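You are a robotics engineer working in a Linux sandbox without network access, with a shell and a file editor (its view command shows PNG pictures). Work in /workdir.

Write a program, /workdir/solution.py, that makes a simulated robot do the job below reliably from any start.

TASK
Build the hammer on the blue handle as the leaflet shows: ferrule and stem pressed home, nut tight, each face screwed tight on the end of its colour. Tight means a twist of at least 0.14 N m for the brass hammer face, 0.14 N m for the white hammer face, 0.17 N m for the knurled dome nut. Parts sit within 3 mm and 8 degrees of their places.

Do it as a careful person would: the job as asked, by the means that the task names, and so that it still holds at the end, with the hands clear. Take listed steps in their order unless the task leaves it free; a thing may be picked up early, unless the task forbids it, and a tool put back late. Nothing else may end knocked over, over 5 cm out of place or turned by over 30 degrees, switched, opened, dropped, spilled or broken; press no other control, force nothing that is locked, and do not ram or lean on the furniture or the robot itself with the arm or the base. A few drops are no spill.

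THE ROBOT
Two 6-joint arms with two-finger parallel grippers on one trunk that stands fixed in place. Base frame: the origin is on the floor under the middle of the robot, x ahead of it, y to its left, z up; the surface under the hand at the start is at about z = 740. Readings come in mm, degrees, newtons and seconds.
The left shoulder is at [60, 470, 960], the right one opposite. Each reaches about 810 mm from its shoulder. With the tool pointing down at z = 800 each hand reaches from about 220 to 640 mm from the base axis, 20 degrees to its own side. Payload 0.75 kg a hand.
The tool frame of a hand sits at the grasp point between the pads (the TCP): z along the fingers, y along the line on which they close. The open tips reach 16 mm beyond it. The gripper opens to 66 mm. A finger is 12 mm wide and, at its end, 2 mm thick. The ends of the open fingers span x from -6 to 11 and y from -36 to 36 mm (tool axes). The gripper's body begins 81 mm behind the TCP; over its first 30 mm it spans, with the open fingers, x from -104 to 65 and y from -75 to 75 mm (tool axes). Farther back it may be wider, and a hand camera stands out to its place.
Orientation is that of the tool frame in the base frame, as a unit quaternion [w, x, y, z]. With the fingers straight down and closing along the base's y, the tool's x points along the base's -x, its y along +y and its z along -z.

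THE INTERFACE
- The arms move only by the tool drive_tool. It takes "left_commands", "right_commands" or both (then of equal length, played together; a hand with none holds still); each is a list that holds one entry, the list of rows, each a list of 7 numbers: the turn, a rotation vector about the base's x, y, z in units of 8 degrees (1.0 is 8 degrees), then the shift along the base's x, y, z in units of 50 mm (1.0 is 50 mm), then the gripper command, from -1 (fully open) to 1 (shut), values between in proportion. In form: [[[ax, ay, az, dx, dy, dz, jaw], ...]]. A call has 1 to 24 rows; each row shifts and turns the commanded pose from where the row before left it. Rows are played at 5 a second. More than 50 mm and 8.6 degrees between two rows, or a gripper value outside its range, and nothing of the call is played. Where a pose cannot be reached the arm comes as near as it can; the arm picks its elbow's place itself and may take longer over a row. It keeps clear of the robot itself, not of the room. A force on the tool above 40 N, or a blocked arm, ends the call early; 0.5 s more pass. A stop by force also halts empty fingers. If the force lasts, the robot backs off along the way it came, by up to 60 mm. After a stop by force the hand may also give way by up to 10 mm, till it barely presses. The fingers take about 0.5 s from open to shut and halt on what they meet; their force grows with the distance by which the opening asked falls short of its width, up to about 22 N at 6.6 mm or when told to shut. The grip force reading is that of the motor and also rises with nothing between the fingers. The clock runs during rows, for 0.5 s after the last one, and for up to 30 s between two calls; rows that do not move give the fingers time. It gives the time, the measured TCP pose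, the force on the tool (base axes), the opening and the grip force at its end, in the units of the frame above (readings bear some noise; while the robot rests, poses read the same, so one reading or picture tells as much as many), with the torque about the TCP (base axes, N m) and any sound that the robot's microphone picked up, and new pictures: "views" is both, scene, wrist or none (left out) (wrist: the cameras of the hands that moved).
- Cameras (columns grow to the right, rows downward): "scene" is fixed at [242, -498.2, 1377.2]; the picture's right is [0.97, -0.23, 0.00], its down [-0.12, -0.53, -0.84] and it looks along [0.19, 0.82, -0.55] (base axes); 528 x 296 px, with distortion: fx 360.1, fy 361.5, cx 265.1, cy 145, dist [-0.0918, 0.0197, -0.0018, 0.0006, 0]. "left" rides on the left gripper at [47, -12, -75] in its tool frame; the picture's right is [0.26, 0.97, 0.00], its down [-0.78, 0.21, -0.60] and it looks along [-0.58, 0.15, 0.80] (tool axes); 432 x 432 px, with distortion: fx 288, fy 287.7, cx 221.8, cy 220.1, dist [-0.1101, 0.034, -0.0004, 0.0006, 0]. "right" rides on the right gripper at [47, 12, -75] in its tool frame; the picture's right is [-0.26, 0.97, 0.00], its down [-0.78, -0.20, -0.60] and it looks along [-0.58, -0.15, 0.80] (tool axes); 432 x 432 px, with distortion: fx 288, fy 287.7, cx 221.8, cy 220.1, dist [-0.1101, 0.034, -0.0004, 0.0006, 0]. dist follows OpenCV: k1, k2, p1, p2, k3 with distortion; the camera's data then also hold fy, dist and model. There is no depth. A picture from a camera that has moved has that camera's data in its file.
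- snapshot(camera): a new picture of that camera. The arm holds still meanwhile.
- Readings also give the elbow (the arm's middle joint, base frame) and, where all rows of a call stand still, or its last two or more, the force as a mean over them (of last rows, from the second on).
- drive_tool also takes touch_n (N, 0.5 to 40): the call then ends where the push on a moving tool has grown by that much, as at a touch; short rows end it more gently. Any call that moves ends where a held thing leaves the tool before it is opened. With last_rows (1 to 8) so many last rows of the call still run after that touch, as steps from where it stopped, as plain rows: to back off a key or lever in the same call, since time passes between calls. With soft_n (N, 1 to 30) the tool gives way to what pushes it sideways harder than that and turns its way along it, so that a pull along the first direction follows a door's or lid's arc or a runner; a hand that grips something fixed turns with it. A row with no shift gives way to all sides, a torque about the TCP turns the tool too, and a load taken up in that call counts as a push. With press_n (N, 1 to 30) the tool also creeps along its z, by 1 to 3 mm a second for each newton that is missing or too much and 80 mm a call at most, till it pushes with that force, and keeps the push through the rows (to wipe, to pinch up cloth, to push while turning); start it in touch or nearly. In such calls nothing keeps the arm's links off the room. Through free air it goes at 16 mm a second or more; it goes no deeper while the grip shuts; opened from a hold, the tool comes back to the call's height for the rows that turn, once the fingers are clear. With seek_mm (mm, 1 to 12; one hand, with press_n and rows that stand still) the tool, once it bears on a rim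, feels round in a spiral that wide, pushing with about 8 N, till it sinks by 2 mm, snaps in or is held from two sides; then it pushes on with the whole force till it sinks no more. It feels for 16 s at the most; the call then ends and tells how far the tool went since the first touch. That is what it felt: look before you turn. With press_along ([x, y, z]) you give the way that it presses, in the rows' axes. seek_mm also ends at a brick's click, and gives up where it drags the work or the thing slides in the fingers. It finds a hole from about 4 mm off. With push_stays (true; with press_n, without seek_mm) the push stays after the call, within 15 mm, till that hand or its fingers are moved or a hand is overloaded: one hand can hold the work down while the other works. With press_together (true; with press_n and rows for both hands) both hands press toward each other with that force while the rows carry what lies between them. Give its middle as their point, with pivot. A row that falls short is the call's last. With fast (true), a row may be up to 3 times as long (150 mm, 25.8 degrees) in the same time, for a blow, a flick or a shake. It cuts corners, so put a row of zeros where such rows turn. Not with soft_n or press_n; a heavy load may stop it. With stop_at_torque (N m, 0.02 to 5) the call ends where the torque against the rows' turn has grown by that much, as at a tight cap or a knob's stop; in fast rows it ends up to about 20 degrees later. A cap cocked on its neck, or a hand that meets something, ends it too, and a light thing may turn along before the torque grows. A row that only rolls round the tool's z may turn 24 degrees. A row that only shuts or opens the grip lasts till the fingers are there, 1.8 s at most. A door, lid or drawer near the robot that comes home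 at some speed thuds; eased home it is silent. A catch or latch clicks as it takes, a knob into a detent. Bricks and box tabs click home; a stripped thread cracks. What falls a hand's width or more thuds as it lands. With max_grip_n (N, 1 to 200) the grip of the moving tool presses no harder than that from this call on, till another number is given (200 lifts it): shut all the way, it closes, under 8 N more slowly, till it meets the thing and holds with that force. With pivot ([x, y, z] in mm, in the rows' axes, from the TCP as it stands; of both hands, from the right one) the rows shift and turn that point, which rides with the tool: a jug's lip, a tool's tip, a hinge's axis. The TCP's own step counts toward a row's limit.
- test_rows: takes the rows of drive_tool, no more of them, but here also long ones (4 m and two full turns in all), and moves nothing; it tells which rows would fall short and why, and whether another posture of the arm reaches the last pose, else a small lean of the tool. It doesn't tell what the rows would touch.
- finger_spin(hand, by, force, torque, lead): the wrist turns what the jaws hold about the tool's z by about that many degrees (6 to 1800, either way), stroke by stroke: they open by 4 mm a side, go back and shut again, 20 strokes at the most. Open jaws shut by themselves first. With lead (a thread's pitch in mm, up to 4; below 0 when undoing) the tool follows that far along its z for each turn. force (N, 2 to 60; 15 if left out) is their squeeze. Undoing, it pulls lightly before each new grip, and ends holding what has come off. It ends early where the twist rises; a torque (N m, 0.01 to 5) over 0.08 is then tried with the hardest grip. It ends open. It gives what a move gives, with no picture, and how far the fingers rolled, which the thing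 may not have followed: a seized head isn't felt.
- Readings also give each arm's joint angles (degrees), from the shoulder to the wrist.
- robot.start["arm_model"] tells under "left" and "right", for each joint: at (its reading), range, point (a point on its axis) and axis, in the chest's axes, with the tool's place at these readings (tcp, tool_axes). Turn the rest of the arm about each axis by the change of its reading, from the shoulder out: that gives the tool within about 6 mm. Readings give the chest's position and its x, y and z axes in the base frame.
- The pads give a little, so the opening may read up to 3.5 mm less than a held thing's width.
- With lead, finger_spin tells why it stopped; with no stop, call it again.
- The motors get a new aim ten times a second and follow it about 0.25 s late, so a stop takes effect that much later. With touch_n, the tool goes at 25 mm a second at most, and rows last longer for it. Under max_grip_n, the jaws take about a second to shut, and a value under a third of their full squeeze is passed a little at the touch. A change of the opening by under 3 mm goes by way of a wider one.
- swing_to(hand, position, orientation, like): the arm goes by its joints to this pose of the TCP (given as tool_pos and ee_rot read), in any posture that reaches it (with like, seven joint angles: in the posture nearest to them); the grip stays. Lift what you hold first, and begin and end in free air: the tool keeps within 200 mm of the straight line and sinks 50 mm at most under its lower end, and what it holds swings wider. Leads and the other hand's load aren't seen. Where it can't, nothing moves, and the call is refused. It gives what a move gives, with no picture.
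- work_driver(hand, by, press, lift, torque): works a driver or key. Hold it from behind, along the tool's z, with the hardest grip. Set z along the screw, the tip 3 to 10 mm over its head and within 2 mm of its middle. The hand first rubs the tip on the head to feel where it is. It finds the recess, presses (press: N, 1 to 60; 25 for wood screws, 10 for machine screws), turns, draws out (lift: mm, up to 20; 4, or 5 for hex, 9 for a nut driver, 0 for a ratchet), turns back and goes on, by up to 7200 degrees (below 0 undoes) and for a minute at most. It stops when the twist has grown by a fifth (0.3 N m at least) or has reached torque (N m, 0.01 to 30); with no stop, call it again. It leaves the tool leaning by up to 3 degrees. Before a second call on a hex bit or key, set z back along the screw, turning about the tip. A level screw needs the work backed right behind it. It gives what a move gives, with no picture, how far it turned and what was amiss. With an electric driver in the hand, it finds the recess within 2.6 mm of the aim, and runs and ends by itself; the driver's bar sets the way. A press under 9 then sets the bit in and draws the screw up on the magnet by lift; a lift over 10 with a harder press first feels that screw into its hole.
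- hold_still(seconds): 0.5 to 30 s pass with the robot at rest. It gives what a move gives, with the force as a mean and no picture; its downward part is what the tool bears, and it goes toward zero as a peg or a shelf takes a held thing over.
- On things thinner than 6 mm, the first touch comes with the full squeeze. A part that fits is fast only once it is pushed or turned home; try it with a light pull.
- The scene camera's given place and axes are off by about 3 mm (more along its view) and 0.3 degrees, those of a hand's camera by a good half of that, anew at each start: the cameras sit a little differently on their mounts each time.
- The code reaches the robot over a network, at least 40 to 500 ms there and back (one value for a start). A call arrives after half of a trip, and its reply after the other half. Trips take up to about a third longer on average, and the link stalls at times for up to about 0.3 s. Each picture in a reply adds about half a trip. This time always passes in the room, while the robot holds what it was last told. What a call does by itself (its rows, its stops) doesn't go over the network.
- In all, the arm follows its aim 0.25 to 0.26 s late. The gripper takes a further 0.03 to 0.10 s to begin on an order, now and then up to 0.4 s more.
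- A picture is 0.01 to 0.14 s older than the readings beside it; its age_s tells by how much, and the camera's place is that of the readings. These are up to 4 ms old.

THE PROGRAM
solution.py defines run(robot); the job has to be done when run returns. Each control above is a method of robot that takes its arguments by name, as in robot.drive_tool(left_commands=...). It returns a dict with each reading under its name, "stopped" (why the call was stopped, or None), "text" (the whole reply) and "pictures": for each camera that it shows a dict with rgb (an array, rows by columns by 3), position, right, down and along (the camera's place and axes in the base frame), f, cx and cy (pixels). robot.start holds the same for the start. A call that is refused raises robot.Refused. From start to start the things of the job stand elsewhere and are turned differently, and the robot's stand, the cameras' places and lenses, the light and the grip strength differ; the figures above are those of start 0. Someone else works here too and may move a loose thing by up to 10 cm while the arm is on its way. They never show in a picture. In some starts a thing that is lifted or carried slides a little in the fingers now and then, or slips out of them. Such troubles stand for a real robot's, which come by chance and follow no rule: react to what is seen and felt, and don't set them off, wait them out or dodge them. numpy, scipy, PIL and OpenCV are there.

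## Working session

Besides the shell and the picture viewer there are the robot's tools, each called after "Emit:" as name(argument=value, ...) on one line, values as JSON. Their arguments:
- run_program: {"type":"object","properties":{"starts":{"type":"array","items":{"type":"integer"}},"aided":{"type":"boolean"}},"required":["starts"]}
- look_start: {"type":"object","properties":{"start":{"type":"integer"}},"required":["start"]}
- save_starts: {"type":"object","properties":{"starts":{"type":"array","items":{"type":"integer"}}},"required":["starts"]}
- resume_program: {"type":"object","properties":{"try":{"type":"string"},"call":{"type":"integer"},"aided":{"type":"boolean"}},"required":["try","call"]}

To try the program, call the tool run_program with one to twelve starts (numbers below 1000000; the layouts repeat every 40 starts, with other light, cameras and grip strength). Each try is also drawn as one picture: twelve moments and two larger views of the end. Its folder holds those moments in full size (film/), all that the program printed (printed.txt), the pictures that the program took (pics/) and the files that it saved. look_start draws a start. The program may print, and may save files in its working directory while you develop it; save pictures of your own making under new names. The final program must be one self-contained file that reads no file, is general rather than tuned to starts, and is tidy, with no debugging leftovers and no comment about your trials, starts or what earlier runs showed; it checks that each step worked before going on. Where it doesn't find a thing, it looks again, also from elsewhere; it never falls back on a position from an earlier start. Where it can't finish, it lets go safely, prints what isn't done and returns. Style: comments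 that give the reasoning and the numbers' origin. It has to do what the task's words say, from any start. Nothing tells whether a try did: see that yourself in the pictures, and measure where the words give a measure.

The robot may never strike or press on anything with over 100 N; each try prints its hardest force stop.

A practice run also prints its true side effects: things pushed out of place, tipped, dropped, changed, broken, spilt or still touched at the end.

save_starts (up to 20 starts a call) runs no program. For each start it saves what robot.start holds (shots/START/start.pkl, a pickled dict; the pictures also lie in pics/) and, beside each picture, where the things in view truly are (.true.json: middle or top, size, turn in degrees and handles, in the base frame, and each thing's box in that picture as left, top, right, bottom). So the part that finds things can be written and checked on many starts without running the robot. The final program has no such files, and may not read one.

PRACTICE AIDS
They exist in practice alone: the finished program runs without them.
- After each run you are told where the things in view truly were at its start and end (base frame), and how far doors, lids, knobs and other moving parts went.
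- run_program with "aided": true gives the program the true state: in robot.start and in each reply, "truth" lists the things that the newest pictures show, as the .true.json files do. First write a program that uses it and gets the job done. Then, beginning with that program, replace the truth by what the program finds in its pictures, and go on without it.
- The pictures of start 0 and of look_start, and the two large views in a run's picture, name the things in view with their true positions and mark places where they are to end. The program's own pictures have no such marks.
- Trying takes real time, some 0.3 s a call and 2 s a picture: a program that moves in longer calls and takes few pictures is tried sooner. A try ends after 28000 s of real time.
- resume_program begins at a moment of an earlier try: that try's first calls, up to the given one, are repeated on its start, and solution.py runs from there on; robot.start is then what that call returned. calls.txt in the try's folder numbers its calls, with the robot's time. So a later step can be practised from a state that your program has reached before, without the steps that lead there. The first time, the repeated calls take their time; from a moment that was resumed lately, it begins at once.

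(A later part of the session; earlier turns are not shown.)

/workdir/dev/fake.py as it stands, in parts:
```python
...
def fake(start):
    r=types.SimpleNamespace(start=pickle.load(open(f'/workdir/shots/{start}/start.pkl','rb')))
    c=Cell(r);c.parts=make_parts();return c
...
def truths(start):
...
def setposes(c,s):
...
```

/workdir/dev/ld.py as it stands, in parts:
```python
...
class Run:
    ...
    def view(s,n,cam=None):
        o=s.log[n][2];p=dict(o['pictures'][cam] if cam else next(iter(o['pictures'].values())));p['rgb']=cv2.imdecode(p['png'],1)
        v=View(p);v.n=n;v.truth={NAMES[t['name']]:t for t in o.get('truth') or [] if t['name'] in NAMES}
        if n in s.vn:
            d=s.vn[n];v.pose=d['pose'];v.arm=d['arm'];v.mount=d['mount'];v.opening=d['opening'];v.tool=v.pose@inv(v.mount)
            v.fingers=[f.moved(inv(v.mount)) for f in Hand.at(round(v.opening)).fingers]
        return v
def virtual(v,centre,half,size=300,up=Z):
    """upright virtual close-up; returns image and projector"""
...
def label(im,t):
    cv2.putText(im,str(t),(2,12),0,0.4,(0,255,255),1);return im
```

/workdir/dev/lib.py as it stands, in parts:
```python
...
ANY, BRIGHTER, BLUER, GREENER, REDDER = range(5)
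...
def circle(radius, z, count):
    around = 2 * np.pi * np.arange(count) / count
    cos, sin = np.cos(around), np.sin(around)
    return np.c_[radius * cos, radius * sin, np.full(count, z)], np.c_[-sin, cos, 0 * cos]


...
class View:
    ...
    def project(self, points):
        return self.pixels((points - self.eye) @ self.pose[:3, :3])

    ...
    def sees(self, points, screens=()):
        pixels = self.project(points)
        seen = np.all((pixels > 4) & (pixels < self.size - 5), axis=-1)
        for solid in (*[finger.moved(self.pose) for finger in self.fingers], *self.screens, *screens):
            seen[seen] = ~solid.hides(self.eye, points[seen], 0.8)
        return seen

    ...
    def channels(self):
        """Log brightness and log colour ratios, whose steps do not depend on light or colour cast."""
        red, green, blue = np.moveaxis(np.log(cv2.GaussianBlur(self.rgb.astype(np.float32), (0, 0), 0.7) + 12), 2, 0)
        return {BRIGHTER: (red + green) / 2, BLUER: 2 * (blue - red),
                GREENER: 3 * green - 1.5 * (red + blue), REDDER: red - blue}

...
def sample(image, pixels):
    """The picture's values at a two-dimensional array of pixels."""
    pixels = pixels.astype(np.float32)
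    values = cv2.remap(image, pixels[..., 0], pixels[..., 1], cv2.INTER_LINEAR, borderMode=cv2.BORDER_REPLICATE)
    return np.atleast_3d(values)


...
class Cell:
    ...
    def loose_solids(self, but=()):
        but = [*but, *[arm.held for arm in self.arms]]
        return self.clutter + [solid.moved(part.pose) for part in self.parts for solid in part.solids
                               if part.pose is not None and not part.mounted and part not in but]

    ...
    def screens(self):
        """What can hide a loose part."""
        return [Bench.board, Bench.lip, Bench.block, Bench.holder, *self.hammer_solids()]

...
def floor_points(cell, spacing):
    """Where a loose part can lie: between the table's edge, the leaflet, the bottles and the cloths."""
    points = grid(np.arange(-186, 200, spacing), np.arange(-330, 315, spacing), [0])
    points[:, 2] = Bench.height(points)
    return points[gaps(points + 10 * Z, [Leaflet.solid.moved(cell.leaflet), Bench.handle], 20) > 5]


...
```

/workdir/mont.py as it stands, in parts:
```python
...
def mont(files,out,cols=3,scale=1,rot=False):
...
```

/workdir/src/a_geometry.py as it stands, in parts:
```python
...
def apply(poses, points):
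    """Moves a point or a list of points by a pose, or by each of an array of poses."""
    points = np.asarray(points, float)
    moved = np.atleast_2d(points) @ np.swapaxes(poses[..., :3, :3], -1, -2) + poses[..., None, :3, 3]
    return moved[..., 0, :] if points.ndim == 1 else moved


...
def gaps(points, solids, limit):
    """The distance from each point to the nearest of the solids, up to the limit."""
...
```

View /workdir/v/a.png

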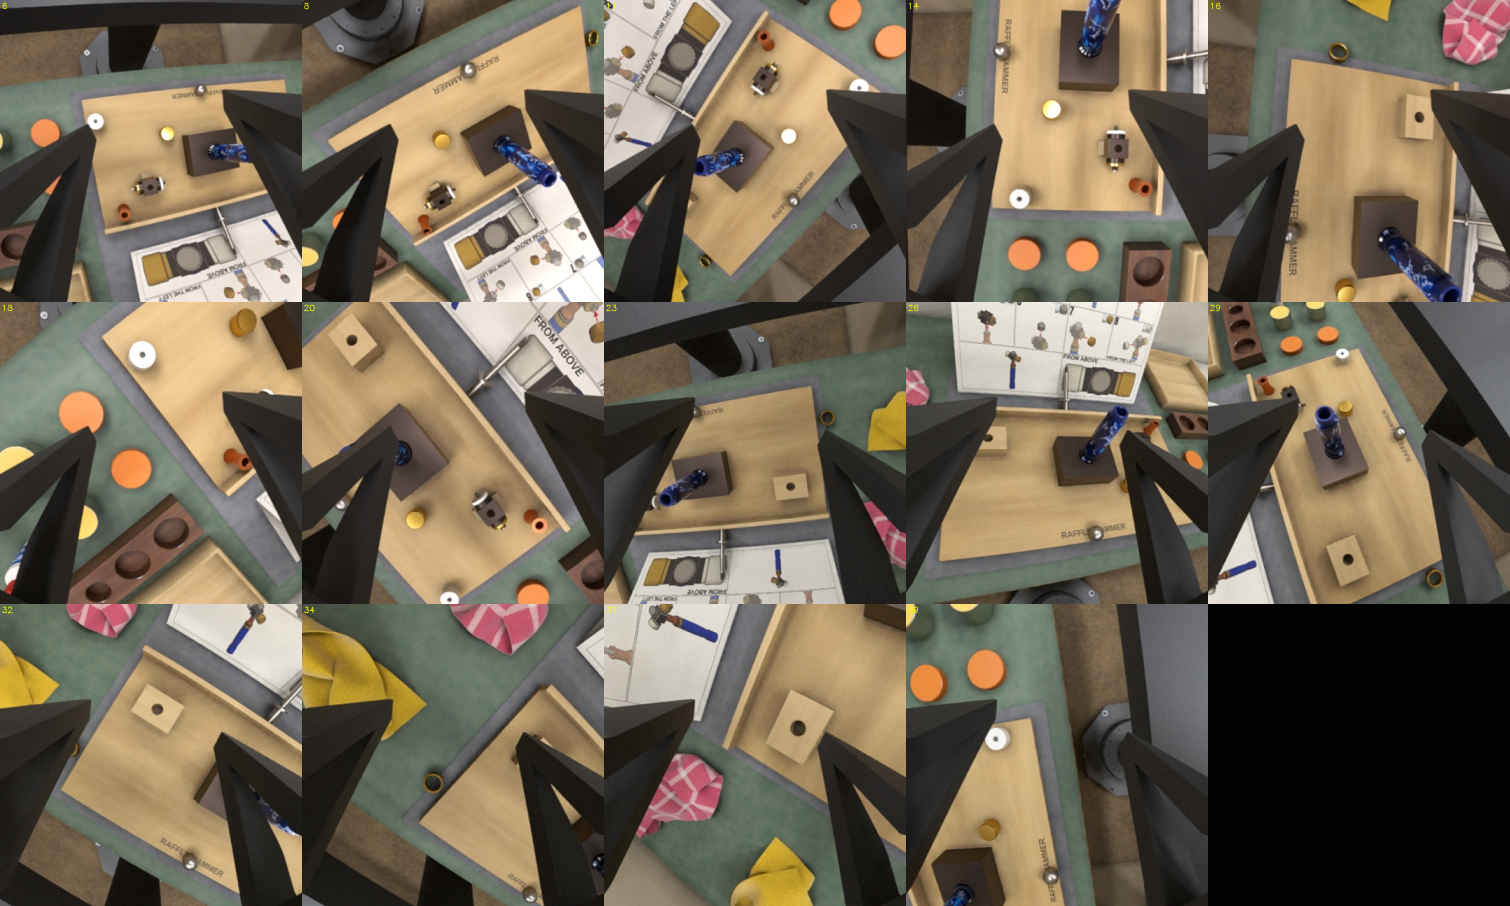

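Emit:
run_program(starts=[1,8,10,15,16,25,28,29,36,39,24,34], aided=true)

```text
start 1: the program ran to its end; ended at 112 s after 39 calls; force stops 0; side effects: none; picture: runs/046_start1/film.png
truly, at the start (base frame, mm): copper neck sleeve middle [433.0, 133.0, 771.0], turned -164.0 degrees; black hammer head middle [527.0, -80.0, 775.0], turned 101.0 degrees; hammer ferrule middle [539.0, 293.0, 755.0], turned 21.0 degrees; steel hammer stem middle [378.0, 33.0, 806.0], turned 134.0 degrees; knurled dome nut middle [480.0, -188.0, 751.0], turned 31.0 degrees; brass hammer face middle [401.0, -143.0, 763.0], turned -129.0 degrees; white hammer face middle [363.0, -29.0, 763.0], turned 24.0 degrees; drilled hammer handle middle [485.0, 55.0, 833.0], turned -90.0 degrees; orange tin lid middle [400.0, -248.0, 747.0], turned -90.0 degrees; steel holding block middle [485.0, 55.0, 772.0], turned -90.0 degrees; hammer parts board middle [475.0, 55.0, 761.0], turned -90.0 degrees; orange tin lid middle [490.0, -248.0, 747.0], turned -90.0 degrees; small wax tin middle [400.0, -335.0, 758.0], turned -90.0 degrees; small wax tin middle [490.0, -335.0, 758.0], turned -90.0 degrees; polish bottle middle [400.0, -415.0, 783.0], turned -90.0 degrees; polish bottle middle [490.0, -415.0, 783.0], turned -90.0 degrees
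truly, at the end (base frame, mm): copper neck sleeve middle [433.0, 133.0, 771.0], turned -164.0 degrees; black hammer head middle [527.0, -80.0, 775.0], turned 101.0 degrees; hammer ferrule middle [539.0, 293.0, 755.0], turned 21.0 degrees; steel hammer stem middle [378.0, 33.0, 806.0], turned 134.0 degrees; knurled dome nut middle [480.0, -188.0, 751.0], turned 31.0 degrees; brass hammer face middle [401.0, -143.0, 763.0], turned -129.0 degrees; white hammer face middle [363.0, -29.0, 763.0], turned 24.0 degrees; yellow duster middle [443.0, 487.0, 761.0], its own corners [[488.0, 379.0, 741.0], [482.0, 458.0, 741.0], [391.0, 576.0, 743.0], [441.0, 396.0, 750.0]], 19% lying open; drilled hammer handle middle [485.0, 55.0, 833.0], turned -90.0 degrees; polish bottle middle [490.0, -415.0, 783.0], turned -90.0 degrees; steel holding block middle [485.0, 55.0, 772.0], turned -90.0 degrees; polish bottle middle [400.0, -415.0, 783.0], turned -90.0 degrees; hammer parts board middle [475.0, 55.0, 761.0], turned -90.0 degrees; pink cloth middle [686.0, 434.0, 764.0], its own corners [[691.0, 541.0, 741.0], [680.0, 447.0, 741.0], [624.0, 396.0, 782.0], [670.0, 500.0, 751.0]], 23% lying open; small wax tin middle [490.0, -335.0, 758.0], turned -90.0 degrees; small wax tin middle [400.0, -335.0, 758.0], turned -90.0 degrees
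calls 40 real 85 cpu 5

start 8: the program ran to its end; ended at 97 s after 38 calls; force stops 0; side effects: none; picture: runs/046_start8/film.png
truly, at the start (base frame, mm): copper neck sleeve middle [523.0, 238.0, 771.0], turned -115.0 degrees; black hammer head middle [477.0, -30.0, 775.0], turned 109.0 degrees; hammer ferrule middle [344.0, 366.0, 747.0], turned 106.0 degrees; steel hammer stem middle [318.0, 114.0, 806.0], turned -125.0 degrees; knurled dome nut middle [330.0, 57.0, 763.0], turned -41.0 degrees; brass hammer face middle [525.0, 189.0, 763.0], turned -133.0 degrees; white hammer face middle [460.0, -174.0, 755.0], turned 133.0 degrees; drilled hammer handle middle [435.0, 105.0, 833.0], turned -90.0 degrees; orange tin lid middle [350.0, -198.0, 747.0], turned -90.0 degrees; orange tin lid middle [429.0, -197.0, 747.0], turned -98.0 degrees; steel holding block middle [435.0, 105.0, 772.0], turned -90.0 degrees; hammer parts board middle [425.0, 105.0, 761.0], turned -90.0 degrees; small wax tin middle [350.0, -285.0, 758.0], turned -90.0 degrees; small wax tin middle [440.0, -285.0, 758.0], turned -90.0 degrees; polish bottle middle [350.0, -365.0, 783.0], turned -90.0 degrees; polish bottle middle [440.0, -365.0, 783.0], turned -90.0 degrees
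truly, at the end (base frame, mm): copper neck sleeve middle [523.0, 238.0, 771.0], turned -115.0 degrees; black hammer head middle [477.0, -30.0, 775.0], turned 109.0 degrees; hammer ferrule middle [344.0, 366.0, 747.0], turned 106.0 degrees; steel hammer stem middle [318.0, 114.0, 806.0], turned -125.0 degrees; knurled dome nut middle [330.0, 57.0, 763.0], turned -41.0 degrees; brass hammer face middle [525.0, 189.0, 763.0], turned -133.0 degrees; white hammer face middle [460.0, -174.0, 755.0], turned 133.0 degrees; pink cloth middle [636.0, 484.0, 764.0], its own corners [[641.0, 591.0, 741.0], [630.0, 498.0, 741.0], [573.0, 446.0, 782.0], [619.0, 551.0, 751.0]], 23% lying open; yellow duster middle [392.0, 537.0, 761.0], its own corners [[438.0, 429.0, 741.0], [432.0, 508.0, 741.0], [341.0, 626.0, 743.0], [391.0, 446.0, 750.0]], 19% lying open; drilled hammer handle middle [435.0, 105.0, 833.0], turned -90.0 degrees; hammer leaflet middle [698.0, 107.0, 875.0], turned -87.0 degrees; polish bottle middle [440.0, -365.0, 783.0], turned -90.0 degrees; steel holding block middle [435.0, 105.0, 772.0], turned -90.0 degrees; hammer parts board middle [425.0, 105.0, 761.0], turned -90.0 degrees; polish bottle middle [350.0, -365.0, 783.0], turned -90.0 degrees; small wax tin middle [440.0, -285.0, 758.0], turned -90.0 degrees
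calls 39 real 70 cpu 6

start 10: the program ran to its end; ended at 114 s after 42 calls; force stops 0; side effects: none; picture: runs/046_start10/film.png
truly, at the start (base frame, mm): copper neck sleeve middle [524.0, 283.0, 771.0], turned -104.0 degrees; black hammer head middle [477.0, 20.0, 775.0], turned 111.0 degrees; hammer ferrule middle [313.0, 245.0, 760.0], turned -117.0 degrees; steel hammer stem middle [508.0, 182.0, 806.0], turned 15.0 degrees; knurled dome nut middle [392.0, -20.0, 763.0], turned 148.0 degrees; brass hammer face middle [414.0, 29.0, 763.0], turned 141.0 degrees; white hammer face middle [385.0, -102.0, 755.0], turned -177.0 degrees; drilled hammer handle middle [435.0, 155.0, 833.0], turned -90.0 degrees; orange tin lid middle [350.0, -148.0, 747.0], turned -90.0 degrees; steel holding block middle [435.0, 155.0, 772.0], turned -90.0 degrees; orange tin lid middle [440.0, -148.0, 747.0], turned -90.0 degrees; small wax tin middle [350.0, -235.0, 758.0], turned -90.0 degrees; hammer parts board middle [425.0, 155.0, 761.0], turned -90.0 degrees; small wax tin middle [440.0, -235.0, 758.0], turned -90.0 degrees; polish bottle middle [350.0, -315.0, 783.0], turned -90.0 degrees; polish bottle middle [440.0, -315.0, 783.0], turned -90.0 degrees
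truly, at the end (base frame, mm): copper neck sleeve middle [524.0, 283.0, 771.0], turned -104.0 degrees; black hammer head middle [477.0, 20.0, 775.0], turned 111.0 degrees; hammer ferrule middle [313.0, 245.0, 760.0], turned -117.0 degrees; steel hammer stem middle [508.0, 182.0, 806.0], turned 15.0 degrees; knurled dome nut middle [392.0, -20.0, 763.0], turned 148.0 degrees; brass hammer face middle [414.0, 29.0, 763.0], turned 141.0 degrees; white hammer face middle [385.0, -102.0, 755.0], turned -177.0 degrees; orange tin lid middle [350.0, -148.0, 747.0], turned -90.0 degrees; small wax tin middle [350.0, -235.0, 758.0], turned -90.0 degrees; orange tin lid middle [440.0, -148.0, 747.0], turned -90.0 degrees; small wax tin middle [440.0, -235.0, 758.0], turned -90.0 degrees; polish bottle middle [350.0, -315.0, 783.0], turned -90.0 degrees; polish bottle middle [440.0, -315.0, 783.0], turned -90.0 degrees; drilled hammer handle middle [435.0, 155.0, 833.0], turned -90.0 degrees; steel holding block middle [435.0, 155.0, 772.0], turned -90.0 degrees; brown polish stand middle [540.0, -256.0, 755.0], turned -90.0 degrees
calls 43 real 97 cpu 6

start 15: the program ran to its end; ended at 98 s after 40 calls; force stops 0; side effects: none; picture: runs/046_start15/film.png
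truly, at the start (base frame, mm): copper neck sleeve middle [356.0, -131.0, 771.0], turned -81.0 degrees; black hammer head middle [527.0, -80.0, 775.0], turned 105.0 degrees; hammer ferrule middle [453.0, 249.0, 760.0], turned -77.0 degrees; steel hammer stem middle [488.0, 138.0, 806.0], turned -17.0 degrees; knurled dome nut middle [407.0, 172.0, 763.0], turned -125.0 degrees; brass hammer face middle [505.0, -212.0, 754.0], turned -27.0 degrees; white hammer face middle [512.0, -153.0, 763.0], turned 1.0 degrees; drilled hammer handle middle [485.0, 55.0, 833.0], turned -90.0 degrees; orange tin lid middle [400.0, -248.0, 747.0], turned -90.0 degrees; steel holding block middle [485.0, 55.0, 772.0], turned -90.0 degrees; hammer parts board middle [475.0, 55.0, 761.0], turned -90.0 degrees; orange tin lid middle [474.0, -251.0, 747.0], turned -95.0 degrees; small wax tin middle [400.0, -335.0, 758.0], turned -90.0 degrees; small wax tin middle [490.0, -335.0, 758.0], turned -90.0 degrees; polish bottle middle [400.0, -415.0, 783.0], turned -90.0 degrees
truly, at the end (base frame, mm): copper neck sleeve middle [356.0, -131.0, 771.0], turned -81.0 degrees; black hammer head middle [527.0, -80.0, 775.0], turned 105.0 degrees; hammer ferrule middle [453.0, 249.0, 760.0], turned -77.0 degrees; steel hammer stem middle [488.0, 138.0, 806.0], turned -17.0 degrees; knurled dome nut middle [407.0, 172.0, 763.0], turned -125.0 degrees; brass hammer face middle [505.0, -212.0, 754.0], turned -27.0 degrees; white hammer face middle [512.0, -153.0, 763.0], turned 1.0 degrees; drilled hammer handle middle [485.0, 55.0, 833.0], turned -90.0 degrees; yellow duster middle [443.0, 487.0, 761.0], its own corners [[488.0, 379.0, 741.0], [482.0, 458.0, 741.0], [391.0, 576.0, 743.0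], [441.0, 396.0, 750.0]], 19% lying open; steel holding block middle [485.0, 55.0, 772.0], turned -90.0 degrees; hammer parts board middle [475.0, 55.0, 761.0], turned -90.0 degrees; pink cloth middle [686.0, 434.0, 764.0], its own corners [[691.0, 541.0, 741.0], [680.0, 447.0, 741.0], [624.0, 396.0, 782.0], [670.0, 500.0, 751.0]], 23% lying open; polish bottle middle [490.0, -415.0, 783.0], turned -90.0 degrees; polish bottle middle [400.0, -415.0, 783.0], turned -90.0 degrees; small wax tin middle [490.0, -335.0, 758.0], turned -90.0 degrees; small wax tin middle [400.0, -335.0, 758.0], turned -90.0 degrees
calls 41 real 90 cpu 5

start 16: the program ran to its end; ended at 98 s after 40 calls; force stops 0; side effects: none; picture: runs/046_start16/film.png
truly, at the start (base frame, mm): copper neck sleeve middle [389.0, 20.0, 771.0], turned -71.0 degrees; black hammer head middle [527.0, -80.0, 775.0], turned 106.0 degrees; hammer ferrule middle [365.0, 223.0, 760.0], turned -17.0 degrees; steel hammer stem middle [572.0, 136.0, 806.0], turned 95.0 degrees; knurled dome nut middle [413.0, -202.0, 749.0], turned 86.0 degrees; brass hammer face middle [372.0, 140.0, 763.0], turned -106.0 degrees; white hammer face middle [564.0, -209.0, 749.0], turned 131.0 degrees; drilled hammer handle middle [485.0, 55.0, 833.0], turned -90.0 degrees; steel holding block middle [485.0, 55.0, 772.0], turned -90.0 degrees; hammer parts board middle [475.0, 55.0, 761.0], turned -90.0 degrees; orange tin lid middle [368.0, -244.0, 747.0], turned -94.0 degrees; hammer leaflet middle [723.0, 45.0, 875.0], turned -91.0 degrees; small wax tin middle [400.0, -335.0, 758.0], turned -90.0 degrees; orange tin lid middle [490.0, -248.0, 747.0], turned -90.0 degrees
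truly, at the end (base frame, mm): copper neck sleeve middle [389.0, 20.0, 771.0], turned -71.0 degrees; black hammer head middle [527.0, -80.0, 775.0], turned 106.0 degrees; steel hammer stem middle [572.0, 136.0, 806.0], turned 95.0 degrees; knurled dome nut middle [413.0, -202.0, 749.0], turned 86.0 degrees; brass hammer face middle [372.0, 140.0, 763.0], turned -106.0 degrees; white hammer face middle [564.0, -209.0, 749.0], turned 131.0 degrees; drilled hammer handle middle [485.0, 55.0, 833.0], turned -90.0 degrees; steel holding block middle [485.0, 55.0, 772.0], turned -90.0 degrees; hammer parts board middle [475.0, 55.0, 761.0], turned -90.0 degrees; orange tin lid middle [368.0, -244.0, 747.0], turned -94.0 degrees; orange tin lid middle [490.0, -248.0, 747.0], turned -90.0 degrees; polish bottle middle [490.0, -415.0, 783.0], turned -90.0 degrees; polish bottle middle [400.0, -415.0, 783.0], turned -90.0 degrees; small wax tin middle [400.0, -335.0, 758.0], turned -90.0 degrees; small wax tin middle [490.0, -335.0, 758.0], turned -90.0 degrees; hammer leaflet middle [723.0, 45.0, 875.0], turned -91.0 degrees
calls 41 real 88 cpu 5

start 25: the program ran to its end; ended at 116 s after 43 calls; force stops 0; side effects: none; picture: runs/046_start25/film.png
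truly, at the start (base frame, mm): copper neck sleeve middle [441.0, -162.0, 771.0], turned 3.0 degrees; black hammer head middle [527.0, -80.0, 775.0], turned 101.0 degrees; hammer ferrule middle [483.0, 320.0, 746.0], turned 14.0 degrees; steel hammer stem middle [401.0, 43.0, 806.0], turned -4.0 degrees; knurled dome nut middle [313.0, 124.0, 749.0], turned -101.0 degrees; brass hammer face middle [382.0, -70.0, 763.0], turned -112.0 degrees; white hammer face middle [354.0, -19.0, 763.0], turned -84.0 degrees; drilled hammer handle middle [485.0, 55.0, 833.0], turned -90.0 degrees; orange tin lid middle [400.0, -248.0, 747.0], turned -90.0 degrees; steel holding block middle [485.0, 55.0, 772.0], turned -90.0 degrees; orange tin lid middle [490.0, -248.0, 747.0], turned -90.0 degrees; hammer parts board middle [475.0, 55.0, 761.0], turned -90.0 degrees; small wax tin middle [400.0, -335.0, 758.0], turned -90.0 degrees; yellow duster middle [442.0, 487.0, 761.0], its own corners [[488.0, 379.0, 741.0], [482.0, 458.0, 741.0], [391.0, 576.0, 743.0], [441.0, 396.0, 750.0]], 19% lying open; small wax tin middle [490.0, -335.0, 758.0], turned -90.0 degrees; polish bottle middle [400.0, -415.0, 783.0], turned -90.0 degrees
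truly, at the end (base frame, mm): copper neck sleeve middle [441.0, -162.0, 771.0], turned 3.0 degrees; black hammer head middle [527.0, -80.0, 775.0], turned 101.0 degrees; hammer ferrule middle [483.0, 320.0, 746.0], turned 14.0 degrees; steel hammer stem middle [401.0, 43.0, 806.0], turned -4.0 degrees; knurled dome nut middle [313.0, 124.0, 749.0], turned -101.0 degrees; brass hammer face middle [382.0, -70.0, 763.0], turned -112.0 degrees; white hammer face middle [354.0, -19.0, 763.0], turned -84.0 degrees; drilled hammer handle middle [485.0, 55.0, 833.0], turned -90.0 degrees; steel holding block middle [485.0, 55.0, 772.0], turned -90.0 degrees; hammer parts board middle [475.0, 55.0, 761.0], turned -90.0 degrees; hammer leaflet middle [750.0, 42.0, 875.0], turned -88.0 degrees; orange tin lid middle [490.0, -248.0, 747.0], turned -90.0 degrees; polish bottle middle [490.0, -415.0, 783.0], turned -90.0 degrees; polish bottle middle [400.0, -415.0, 783.0], turned -90.0 degrees; orange tin lid middle [400.0, -248.0, 747.0], turned -90.0 degrees; small wax tin middle [490.0, -335.0, 758.0], turned -90.0 degrees
calls 44 real 82 cpu 6

start 28: the program ran to its end; ended at 107 s after 43 calls; force stops 0; side effects: none; picture: runs/046_start28/film.png
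truly, at the start (base frame, mm): copper neck sleeve middle [472.0, 228.0, 771.0], turned -105.0 degrees; black hammer head middle [527.0, -30.0, 775.0], turned 109.0 degrees; hammer ferrule middle [315.0, 154.0, 746.0], turned 44.0 degrees; steel hammer stem middle [451.0, 383.0, 792.0], turned 94.0 degrees; knurled dome nut middle [337.0, -92.0, 756.0], turned 74.0 degrees; brass hammer face middle [507.0, -93.0, 763.0], turned 113.0 degrees; white hammer face middle [409.0, -174.0, 749.0], turned 33.0 degrees; drilled hammer handle middle [485.0, 105.0, 833.0], turned -90.0 degrees; steel holding block middle [485.0, 105.0, 772.0], turned -90.0 degrees; orange tin lid middle [387.0, -208.0, 747.0], turned -87.0 degrees; hammer parts board middle [475.0, 105.0, 761.0], turned -90.0 degrees; small wax tin middle [400.0, -285.0, 758.0], turned -90.0 degrees; orange tin lid middle [490.0, -198.0, 747.0], turned -90.0 degrees; polish bottle middle [400.0, -365.0, 783.0], turned -90.0 degrees; small wax tin middle [490.0, -285.0, 758.0], turned -90.0 degrees
truly, at the end (base frame, mm): copper neck sleeve middle [472.0, 228.0, 771.0], turned -105.0 degrees; black hammer head middle [527.0, -30.0, 775.0], turned 109.0 degrees; hammer ferrule middle [315.0, 154.0, 746.0], turned 44.0 degrees; steel hammer stem middle [451.0, 383.0, 792.0], turned 94.0 degrees; knurled dome nut middle [337.0, -92.0, 756.0], turned 74.0 degrees; brass hammer face middle [507.0, -93.0, 763.0], turned 113.0 degrees; white hammer face middle [409.0, -174.0, 749.0], turned 33.0 degrees; drilled hammer handle middle [485.0, 105.0, 833.0], turned -90.0 degrees; pink cloth middle [686.0, 484.0, 764.0], its own corners [[691.0, 591.0, 741.0], [680.0, 498.0, 741.0], [623.0, 446.0, 782.0], [669.0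, 551.0, 751.0]], 23% lying open; steel holding block middle [485.0, 105.0, 772.0], turned -90.0 degrees; hammer parts board middle [475.0, 105.0, 761.0], turned -90.0 degrees; yellow duster middle [442.0, 537.0, 761.0], its own corners [[488.0, 429.0, 741.0], [482.0, 508.0, 741.0], [391.0, 626.0, 743.0], [441.0, 446.0, 750.0]], 19% lying open; hammer leaflet middle [724.0, 117.0, 875.0], turned -91.0 degrees; polish bottle middle [490.0, -365.0, 783.0], turned -90.0 degrees; small wax tin middle [490.0, -285.0, 758.0], turned -90.0 degrees; small wax tin middle [400.0, -285.0, 758.0], turned -90.0 degrees
calls 44 real 75 cpu 5

start 29: the program ran to its end; ended at 109 s after 39 calls; force stops 0; side effects: none; picture: runs/046_start29/film.png
truly, at the start (base frame, mm): copper neck sleeve middle [561.0, -14.0, 759.0], turned 171.0 degrees; black hammer head middle [477.0, -30.0, 775.0], turned 110.0 degrees; hammer ferrule middle [416.0, 356.0, 748.0], turned -178.0 degrees; steel hammer stem middle [495.0, 212.0, 806.0], turned 32.0 degrees; knurled dome nut middle [374.0, -74.0, 763.0], turned -122.0 degrees; brass hammer face middle [418.0, -180.0, 756.0], turned 70.0 degrees; white hammer face middle [315.0, 153.0, 763.0], turned 52.0 degrees; drilled hammer handle middle [435.0, 105.0, 833.0], turned -90.0 degrees; orange tin lid middle [350.0, -198.0, 747.0], turned -90.0 degrees; steel holding block middle [435.0, 105.0, 772.0], turned -90.0 degrees; hammer parts board middle [425.0, 105.0, 761.0], turned -90.0 degrees; orange tin lid middle [447.0, -203.0, 747.0], turned -92.0 degrees; small wax tin middle [350.0, -285.0, 758.0], turned -90.0 degrees; small wax tin middle [440.0, -285.0, 758.0], turned -90.0 degrees; polish bottle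 middle [350.0, -365.0, 783.0], turned -90.0 degrees
truly, at the end (base frame, mm): copper neck sleeve middle [561.0, -14.0, 759.0], turned 171.0 degrees; black hammer head middle [477.0, -30.0, 775.0], turned 110.0 degrees; hammer ferrule middle [416.0, 356.0, 748.0], turned -178.0 degrees; steel hammer stem middle [495.0, 212.0, 806.0], turned 32.0 degrees; knurled dome nut middle [374.0, -74.0, 763.0], turned -122.0 degrees; brass hammer face middle [418.0, -180.0, 756.0], turned 70.0 degrees; white hammer face middle [315.0, 153.0, 763.0], turned 52.0 degrees; orange tin lid middle [350.0, -198.0, 747.0], turned -90.0 degrees; orange tin lid middle [447.0, -203.0, 747.0], turned -92.0 degrees; small wax tin middle [350.0, -285.0, 758.0], turned -90.0 degrees; small wax tin middle [440.0, -285.0, 758.0], turned -90.0 degrees; drilled hammer handle middle [435.0, 105.0, 833.0], turned -90.0 degrees; polish bottle middle [350.0, -365.0, 783.0], turned -90.0 degrees; polish bottle middle [440.0, -365.0, 783.0], turned -90.0 degrees; steel holding block middle [435.0, 105.0, 772.0], turned -90.0 degrees; brown polish stand middle [540.0, -306.0, 755.0], turned -90.0 degrees
calls 40 real 84 cpu 5

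start 36: the program ran to its end; ended at 102 s after 39 calls; force stops 0; side effects: none; picture: runs/046_start36/film.png
truly, at the start (base frame, mm): copper neck sleeve middle [344.0, -41.0, 771.0], turned -52.0 degrees; black hammer head middle [477.0, -30.0, 775.0], turned 108.0 degrees; hammer ferrule middle [432.0, 232.0, 760.0], turned 96.0 degrees; steel hammer stem middle [445.0, 329.0, 806.0], turned 164.0 degrees; knurled dome nut middle [287.0, 46.0, 756.0], turned 162.0 degrees; brass hammer face middle [513.0, -157.0, 750.0], turned -98.0 degrees; white hammer face middle [431.0, -189.0, 763.0], turned 113.0 degrees; drilled hammer handle middle [435.0, 105.0, 833.0], turned -90.0 degrees; orange tin lid middle [350.0, -198.0, 747.0], turned -90.0 degrees; steel holding block middle [435.0, 105.0, 772.0], turned -90.0 degrees; orange tin lid middle [428.0, -206.0, 747.0], turned -92.0 degrees; small wax tin middle [350.0, -285.0, 758.0], turned -90.0 degrees; hammer parts board middle [425.0, 105.0, 761.0], turned -90.0 degrees; small wax tin middle [440.0, -285.0, 758.0], turned -90.0 degrees; polish bottle middle [350.0, -365.0, 783.0], turned -90.0 degrees; polish bottle middle [440.0, -365.0, 783.0], turned -90.0 degrees
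truly, at the end (base frame, mm): copper neck sleeve middle [344.0, -41.0, 771.0], turned -52.0 degrees; black hammer head middle [477.0, -30.0, 775.0], turned 108.0 degrees; knurled dome nut middle [287.0, 46.0, 756.0], turned 162.0 degrees; brass hammer face middle [513.0, -157.0, 750.0], turned -98.0 degrees; white hammer face middle [431.0, -189.0, 763.0], turned 113.0 degrees; orange tin lid middle [350.0, -198.0, 747.0], turned -90.0 degrees; orange tin lid middle [428.0, -206.0, 747.0], turned -92.0 degrees; small wax tin middle [350.0, -285.0, 758.0], turned -90.0 degrees; small wax tin middle [440.0, -285.0, 758.0], turned -90.0 degrees; drilled hammer handle middle [435.0, 105.0, 833.0], turned -90.0 degrees; polish bottle middle [350.0, -365.0, 783.0], turned -90.0 degrees; polish bottle middle [440.0, -365.0, 783.0], turned -90.0 degrees; steel holding block middle [435.0, 105.0, 772.0], turned -90.0 degrees; brown polish stand middle [540.0, -306.0, 755.0], turned -90.0 degrees; hammer parts board middle [425.0, 105.0, 761.0], turned -90.0 degrees; hammer leaflet middle [695.0, 99.0, 875.0], turned -90.0 degrees
calls 40 real 91 cpu 6

start 39: the program ran to its end; ended at 91 s after 40 calls; force stops 0; side effects: none; picture: runs/046_start39/film.png
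truly, at the start (base frame, mm): copper neck sleeve middle [463.0, 297.0, 771.0], turned 35.0 degrees; black hammer head middle [527.0, -30.0, 775.0], turned 104.0 degrees; hammer ferrule middle [479.0, 236.0, 760.0], turned 175.0 degrees; steel hammer stem middle [385.0, 133.0, 806.0], turned -47.0 degrees; knurled dome nut middle [424.0, 20.0, 763.0], turned 163.0 degrees; brass hammer face middle [356.0, -175.0, 755.0], turned -121.0 degrees; white hammer face middle [358.0, -52.0, 763.0], turned 10.0 degrees; drilled hammer handle middle [485.0, 105.0, 833.0], turned -90.0 degrees; steel holding block middle [485.0, 105.0, 772.0], turned -90.0 degrees; orange tin lid middle [383.0, -203.0, 747.0], turned -71.0 degrees; hammer parts board middle [475.0, 105.0, 761.0], turned -90.0 degrees; yellow duster middle [443.0, 537.0, 761.0], its own corners [[488.0, 429.0, 741.0], [482.0, 508.0, 741.0], [391.0, 626.0, 743.0], [441.0, 446.0, 750.0]], 19% lying open; orange tin lid middle [490.0, -198.0, 747.0], turned -90.0 degrees; small wax tin middle [400.0, -285.0, 758.0], turned -90.0 degrees; small wax tin middle [490.0, -285.0, 758.0], turned -90.0 degrees; polish bottle middle [400.0, -365.0, 783.0], turned -90.0 degrees
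truly, at the end (base frame, mm): copper neck sleeve middle [463.0, 297.0, 771.0], turned 35.0 degrees; black hammer head middle [527.0, -30.0, 775.0], turned 104.0 degrees; hammer ferrule middle [479.0, 236.0, 760.0], turned 175.0 degrees; steel hammer stem middle [385.0, 133.0, 806.0], turned -47.0 degrees; knurled dome nut middle [424.0, 20.0, 763.0], turned 163.0 degrees; brass hammer face middle [356.0, -175.0, 755.0], turned -121.0 degrees; white hammer face middle [358.0, -52.0, 763.0], turned 10.0 degrees; orange tin lid middle [383.0, -203.0, 747.0], turned -71.0 degrees; small wax tin middle [400.0, -285.0, 758.0], turned -90.0 degrees; orange tin lid middle [490.0, -198.0, 747.0], turned -90.0 degrees; small wax tin middle [490.0, -285.0, 758.0], turned -90.0 degrees; polish bottle middle [400.0, -365.0, 783.0], turned -90.0 degrees; polish bottle middle [490.0, -365.0, 783.0], turned -90.0 degrees; drilled hammer handle middle [485.0, 105.0, 833.0], turned -90.0 degrees; brown polish stand middle [590.0, -306.0, 755.0], turned -90.0 degrees; steel holding block middle [485.0, 105.0, 772.0], turned -90.0 degrees
calls 41 real 77 cpu 5

start 24: the program ran to its end; ended at 89 s after 39 calls; force stops 0; side effects: none; picture: runs/046_start24/film.png
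truly, at the start (base frame, mm): copper neck sleeve middle [220.0, 262.0, 752.0], turned -108.0 degrees; black hammer head middle [427.0, -80.0, 775.0], turned 111.0 degrees; hammer ferrule middle [475.0, 5.0, 760.0], turned -180.0 degrees; steel hammer stem middle [388.0, 232.0, 806.0], turned 111.0 degrees; knurled dome nut middle [300.0, 89.0, 763.0], turned 72.0 degrees; brass hammer face middle [440.0, 174.0, 763.0], turned 172.0 degrees; white hammer face middle [258.0, 12.0, 763.0], turned 140.0 degrees; drilled hammer handle middle [385.0, 55.0, 833.0], turned -90.0 degrees; steel holding block middle [385.0, 55.0, 772.0], turned -90.0 degrees; hammer parts board middle [375.0, 55.0, 761.0], turned -90.0 degrees; orange tin lid middle [390.0, -248.0, 747.0], turned -90.0 degrees; orange tin lid middle [300.0, -248.0, 747.0], turned -90.0 degrees; hammer leaflet middle [628.0, 65.0, 875.0], turned -90.0 degrees; small wax tin middle [390.0, -335.0, 758.0], turned -90.0 degrees; small wax tin middle [300.0, -335.0, 758.0], turned -90.0 degrees; yellow duster middle [343.0, 487.0, 761.0], its own corners [[388.0, 379.0, 741.0], [382.0, 458.0, 741.0], [291.0, 576.0, 743.0], [341.0, 396.0, 750.0]], 19% lying open
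truly, at the end (base frame, mm): copper neck sleeve middle [220.0, 262.0, 752.0], turned -108.0 degrees; black hammer head middle [427.0, -80.0, 775.0], turned 111.0 degrees; hammer ferrule middle [475.0, 5.0, 760.0], turned -180.0 degrees; steel hammer stem middle [388.0, 232.0, 806.0], turned 111.0 degrees; knurled dome nut middle [300.0, 89.0, 763.0], turned 72.0 degrees; brass hammer face middle [440.0, 174.0, 763.0], turned 172.0 degrees; white hammer face middle [258.0, 12.0, 763.0], turned 140.0 degrees; drilled hammer handle middle [385.0, 55.0, 833.0], turned -90.0 degrees; steel holding block middle [385.0, 55.0, 772.0], turned -90.0 degrees; hammer parts board middle [375.0, 55.0, 761.0], turned -90.0 degrees; hammer leaflet middle [628.0, 65.0, 875.0], turned -90.0 degrees; pink cloth middle [586.0, 434.0, 764.0], its own corners [[591.0, 541.0, 741.0], [580.0, 447.0, 741.0], [524.0, 396.0, 782.0], [570.0, 500.0, 751.0]], 23% lying open; yellow duster middle [343.0, 487.0, 761.0], its own corners [[388.0, 379.0, 741.0], [382.0, 458.0, 741.0], [291.0, 576.0, 743.0], [341.0, 396.0, 750.0]], 19% lying open; polish bottle middle [390.0, -415.0, 783.0], turned -90.0 degrees; small wax tin middle [390.0, -335.0, 758.0], turned -90.0 degrees; brown polish stand middle [490.0, -356.0, 755.0], turned -90.0 degrees
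calls 40 real 78 cpu 5

start 34: the program ran to its end; ended at 105 s after 42 calls; force stops 0; side effects: none; picture: runs/046_start34/film.png
truly, at the start (base frame, mm): copper neck sleeve middle [521.0, 162.0, 771.0], turned 94.0 degrees; black hammer head middle [477.0, -80.0, 775.0], turned 115.0 degrees; hammer ferrule middle [513.0, 48.0, 760.0], turned 144.0 degrees; steel hammer stem middle [521.0, 226.0, 806.0], turned -26.0 degrees; knurled dome nut middle [481.0, -189.0, 751.0], turned 144.0 degrees; brass hammer face middle [411.0, 166.0, 763.0], turned -132.0 degrees; white hammer face middle [318.0, -224.0, 754.0], turned -160.0 degrees; drilled hammer handle middle [435.0, 55.0, 833.0], turned -90.0 degrees; orange tin lid middle [351.0, -249.0, 747.0], turned -90.0 degrees; orange tin lid middle [440.0, -248.0, 747.0], turned -90.0 degrees; steel holding block middle [435.0, 55.0, 772.0], turned -90.0 degrees; small wax tin middle [350.0, -335.0, 758.0], turned -90.0 degrees; hammer parts board middle [425.0, 55.0, 761.0], turned -90.0 degrees; small wax tin middle [440.0, -335.0, 758.0], turned -90.0 degrees; polish bottle middle [350.0, -415.0, 783.0], turned -90.0 degrees; polish bottle middle [440.0, -415.0, 783.0], turned -90.0 degrees
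truly, at the end (base frame, mm): copper neck sleeve middle [521.0, 162.0, 771.0], turned 94.0 degrees; black hammer head middle [477.0, -80.0, 775.0], turned 115.0 degrees; steel hammer stem middle [521.0, 226.0, 806.0], turned -26.0 degrees; knurled dome nut middle [481.0, -189.0, 751.0], turned 144.0 degrees; brass hammer face middle [411.0, 166.0, 763.0], turned -132.0 degrees; white hammer face middle [318.0, -224.0, 754.0], turned -160.0 degrees; drilled hammer handle middle [435.0, 55.0, 833.0], turned -90.0 degrees; steel holding block middle [435.0, 55.0, 772.0], turned -90.0 degrees; hammer parts board middle [425.0, 55.0, 761.0], turned -90.0 degrees; yellow duster middle [393.0, 487.0, 761.0], its own corners [[438.0, 379.0, 741.0], [432.0, 458.0, 741.0], [341.0, 576.0, 743.0], [391.0, 396.0, 750.0]], 19% lying open; pink cloth middle [636.0, 434.0, 764.0], its own corners [[641.0, 541.0, 741.0], [630.0, 447.0, 741.0], [574.0, 396.0, 782.0], [620.0, 500.0, 751.0]], 23% lying open; hammer leaflet middle [675.0, 49.0, 875.0], turned -88.0 degrees; polish bottle middle [440.0, -415.0, 783.0], turned -90.0 degrees; small wax tin middle [440.0, -335.0, 758.0], turned -90.0 degrees; brown polish stand middle [540.0, -356.0, 755.0], turned -90.0 degrees; small wax tin middle [350.0, -335.0, 758.0], turned -90.0 degrees
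calls 43 real 77 cpu 6
```

```bash
cd /workdir; grep -h cover runs/046*/dbg.txt; cat > dev/sv.py <<'E'
from dev.fake import *
NEW=['045_start18']+['046_start%d'%k for k in (1,8,10,15,16,25,28,29,36,39,24,34)]
OLD='012_start0 012_start19 012_start27 019_start21 027_start6 030_start13 026_start17 041_start23 043_start35 043_start37 043_start38 020_start61'.split()
def surveyed(name):
    r=Run(name);s=int(name.split('start')[1])%40;c=fake(s);setposes(c,s)
    n=[n for n in r.notes if n['kind']=='survey']
    c.views=[r.view(k) for k in (n[0]['views'] if n else sorted(r.vn)[:8])]
    if n: c.leaflet=n[0]['leaflet']
    for p in c.parts: p.pose=None
    return c,truths(s)
E
cat > /tmp/t2.py <<'E'
from dev.sv import *
ims=[]
for name,part in [('045_start18','stem'),('046_start1','ferrule'),('046_start8','white face'),('046_start10','white face'),('046_start15','brass face'),('046_start16','nut'),('046_start25','ferrule'),('046_start28','nut'),('046_start29','sleeve'),('046_start29','brass face'),('046_start36','white face'),('046_start24','sleeve')]:
    c,t=surveyed(name);C=t[part]['c'];vs=[v for v in c.views if v.sees(C[None],c.screens())[0]];vs.sort(key=lambda v:norm(v.eye-C))
    vs=(vs*6)[:6]
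    ims+=[label(virtual(v,C,60 if part=='stem' else 28,120)[0],'%s %d'%(part[:3],t[part]['tilt'])) for v in vs]
mont(ims,'v/a.png',12,1,0)
E
python3 /tmp/t2.py
```

```text
[39] cover [ 26   0   1  13  52 125 107 105  80  59  39   6]
[42] cover [ 26   0   4  20  53 100 125 103 108  44   7]
[40] cover [ 26   0   2  12  57 107  76  72 108  76  48  13  15]
[40] cover [26  0  3 10 64 70 81 99 80 66 49 25  5  1]
[39] cover [ 26   0   1   4  43  87 154 145  62  32  26   7   3]
[43] cover [ 26   0   0  17  26  66  99 129  86  71  42  30  20]
[43] cover [ 26   0   5   9  37 109 112 109  78  79  22]
[39] cover [ 26   3   0   6  48  98 105 108  87  71  48  12]
[42] cover [ 26   2   0  34  65  88  66  64  77 109  41   9]
[39] cover [ 26   0   3   3  71 108  84 115  87  63  39  13]
[40] cover [ 26   1   5  16  39  98 105 100 109  79  11   1]
[38] cover [ 26   0   0  14  46  88 109  73  90  78  43  18   9  11]
```

View /workdir/v/a.png

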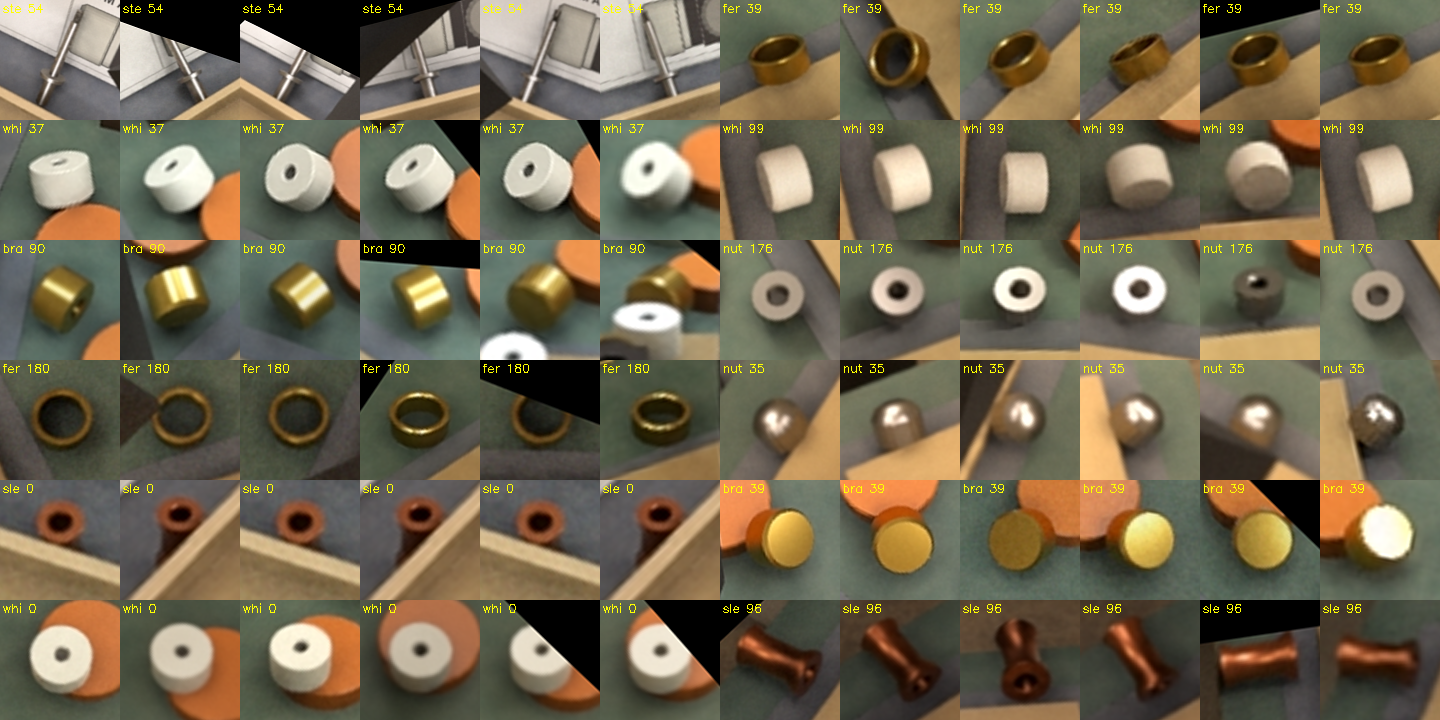

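```bash
cd /workdir && cat > /tmp/rec.py <<'E'
from dev.sv import *
import time
def likely_spots(cell, thin):
    heights, radii = ((9, 16, 26, 40, 60), [4.9]) if thin else ((7, 12, 17, 24), (10, 12.5, 15))
    points = (floor_points(cell, 3) + np.outer(heights, Z)[:, None]).reshape(-1, 3)
    points = points[gaps(points, cell.screens() + cell.loose_solids(), 10) > 3]
    total, count = np.zeros((2, len(points)))
    for view in cell.views:
        seen, edges = view.sees(points, cell.screens()), []
        pixels, sizes = view.project(points[seen]), np.outer(radii, view.focal[0] / apply(inv(view.pose), points[seen])[:, 2])
        for a in np.radians(np.arange(0, 360, 22.5)):
            across = cv2.dilate((view.contours @ np.float32([np.cos(2 * a), np.sin(2 * a)])).clip(0) ** 2, np.ones((3, 3)))
            u, v = np.rint(pixels + sizes[..., None] * (np.cos(a), np.sin(a))).clip(0, view.size - 1).astype(int).T
            edges.append(across[v, u].max(axis=1))
        total[seen] += np.minimum(edges[:8], edges[8:]).max(axis=0) if thin else np.mean(edges, axis=0)
        count += seen
    scores = total / (count + 0.5)
    for _ in range(18):
        spot = points[scores.argmax()]
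        yield spot, scores.max()
        scores[norm((points - spot)[:, :2], axis=1) < 20] = 0
def warmth(views, points):
    return np.median(np.concatenate([sample(v.channels[REDDER], v.project(points)[None])[0, v.sees(points), 0] for v in views]))
if __name__=='__main__':
  for name in NEW+OLD[:4]:
    c,t=surveyed(name);t0=time.time();setposes(c,int(name.split('start')[1])%40)
    w=' '.join('%s %.2f'%(p.name[:3],warmth(c.views,apply(p.pose,circle(p.width/2-1.8,p.hold[2],16)[0]))) for p in c.parts)
    for p in c.parts:p.pose=None
    out=[]
    for thin in (0,1):
        for k,(P,s) in enumerate(likely_spots(c,thin)):
            nm=[n for n in t if norm((t[n]['c']-P)[:2])<(45 if thin and n=='stem' else 12)]
            if k<(4 if thin else 10): out.append('%s:%d'%(nm[0][:3]+('' if thin else '%d'%norm(t[nm[0]]['c']-P)) if nm else '-',100*s))
        out.append('|')
    print(name[9:],' '.join(out),'%.0fs'%(time.time()-t0));print('     ',w)
E
python3 /tmp/rec.py
```

```text
18 whi8:78 bra8:74 fer4:72 nut2:70 sle10:57 hea11:49 -:44 -:42 -:41 -:41 | hea:81 -:73 whi:73 -:72 | 6s
      fer 0.84 ste 0.12 sle 1.15 hea 0.24 nut 0.36 bra 0.98 whi 0.04
1 whi8:80 bra3:75 sle10:63 fer2:58 nut3:57 ste40:48 hea14:47 -:43 -:42 -:41 | hea:76 -:74 whi:73 -:69 | 5s
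      fer 1.30 ste 0.48 sle 1.14 hea 0.37 nut 0.36 bra 1.14 whi 0.16
8 nut2:75 bra8:72 fer1:68 whi2:64 sle8:53 -:48 hea12:47 ste28:44 -:43 -:41 | hea:77 whi:73 -:72 -:71 | 5s
      fer 0.96 ste 0.30 sle 1.10 hea 0.23 nut 0.39 bra 1.07 whi 0.09
10 fer1:76 bra8:74 nut3:68 whi4:61 sle8:49 hea11:46 -:40 -:39 -:38 -:38 | nut:74 -:68 hea:65 -:63 | 4s
      fer 1.19 ste 0.55 sle 1.31 hea 0.42 nut 0.58 bra 1.22 whi 0.25
15 whi8:78 fer1:76 nut2:73 bra4:52 sle10:51 hea12:48 ste45:47 -:41 -:40 -:40 | hea:79 nut:77 -:75 ste:74 | 5s
      fer 0.87 ste 0.34 sle 0.88 hea 0.14 nut 0.29 bra 0.78 whi 0.04
16 whi8:80 nut8:74 bra3:71 fer1:70 sle10:57 ste28:45 hea7:43 -:42 -:40 -:38 | -:79 -:78 -:78 -:78 | 6s
      fer 1.10 ste 0.58 sle 1.19 hea 0.37 nut 0.21 bra 1.23 whi 0.19
25 whi8:84 bra8:71 fer3:67 nut8:67 sle10:56 hea12:48 ste45:40 -:40 -:40 -:39 | -:80 hea:77 whi:74 nut:68 | 6s
      fer 0.99 ste 0.55 sle 1.16 hea 0.34 nut 0.28 bra 1.13 whi 0.20
28 whi8:78 fer1:77 bra4:69 sle10:60 nut2:58 hea11:47 -:42 ste28:41 -:41 -:40 | -:85 -:84 -:82 -:82 | 6s
      fer 1.00 ste 0.28 sle 1.24 hea 0.42 nut 0.39 bra 1.19 whi 0.18
29 whi8:85 bra8:79 nut3:73 fer2:62 sle9:52 hea12:47 ste45:46 -:46 -:45 -:43 | hea:86 -:79 nut:79 whi:78 | 6s
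      fer 1.09 ste 0.49 sle 0.52 hea 0.26 nut 0.41 bra 1.05 whi 0.08
36 fer1:75 whi3:71 bra7:68 sle10:55 nut3:52 -:43 hea12:42 -:41 -:39 ora12:38 | nut:79 hea:78 -:71 -:71 | 4s
      fer 0.98 ste 0.55 sle 1.13 hea 0.34 nut 0.39 bra 1.04 whi 0.19
39 fer1:76 bra3:73 whi8:73 nut2:72 sle10:59 ste28:49 hea12:44 -:41 -:40 -:39 | -:79 whi:79 -:76 hea:76 | 4s
      fer 1.00 ste 0.47 sle 1.35 hea 0.34 nut 0.51 bra 1.21 whi 0.16
24 whi8:77 nut2:76 bra8:65 fer1:64 ste28:60 hea12:50 -:41 sle10:41 -:41 -:39 | whi:79 nut:79 hea:78 -:77 | 4s
      fer 1.07 ste 0.35 sle 1.17 hea 0.30 nut 0.51 bra 1.09 whi 0.13
34 bra8:76 fer6:67 whi10:58 sle10:55 nut3:54 ste28:48 hea12:48 -:41 -:40 -:40 | hea:80 -:79 -:78 nut:75 | 5s
      fer 1.02 ste 0.36 sle 1.13 hea 0.22 nut 0.20 bra 0.99 whi 0.06
0 fer1:78 whi8:72 nut3:69 bra3:69 sle8:49 hea11:46 ste45:45 -:43 -:42 -:41 | -:84 -:83 -:82 -:81 | 4s
      fer 0.96 ste 0.25 sle 1.16 hea 0.22 nut 0.43 bra 1.11 whi 0.12
19 whi8:73 bra3:73 fer1:70 nut2:49 -:48 -:47 -:45 hea12:43 sle10:43 -:42 | -:76 hea:74 -:73 whi:73 | 3s
      fer 1.02 ste 0.42 sle 1.33 hea 0.26 nut 0.11 bra 0.98 whi 0.07
27 fer1:75 nut3:68 bra6:63 ste28:51 whi5:50 sle24:47 -:46 hea11:44 -:42 -:41 | hea:77 ste:75 whi:74 -:72 | 4s
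      fer 0.85 ste 0.35 sle 0.93 hea 0.22 nut 0.33 bra 0.80 whi 0.08
21 whi8:82 fer1:81 bra8:77 nut2:62 sle10:58 ste45:54 hea11:48 -:43 -:41 -:41 | whi:80 hea:79 -:78 -:74 | 3s
      fer 0.60 ste 0.29 sle 1.17 hea 0.25 nut 0.40 bra 1.01 whi 0.05
```

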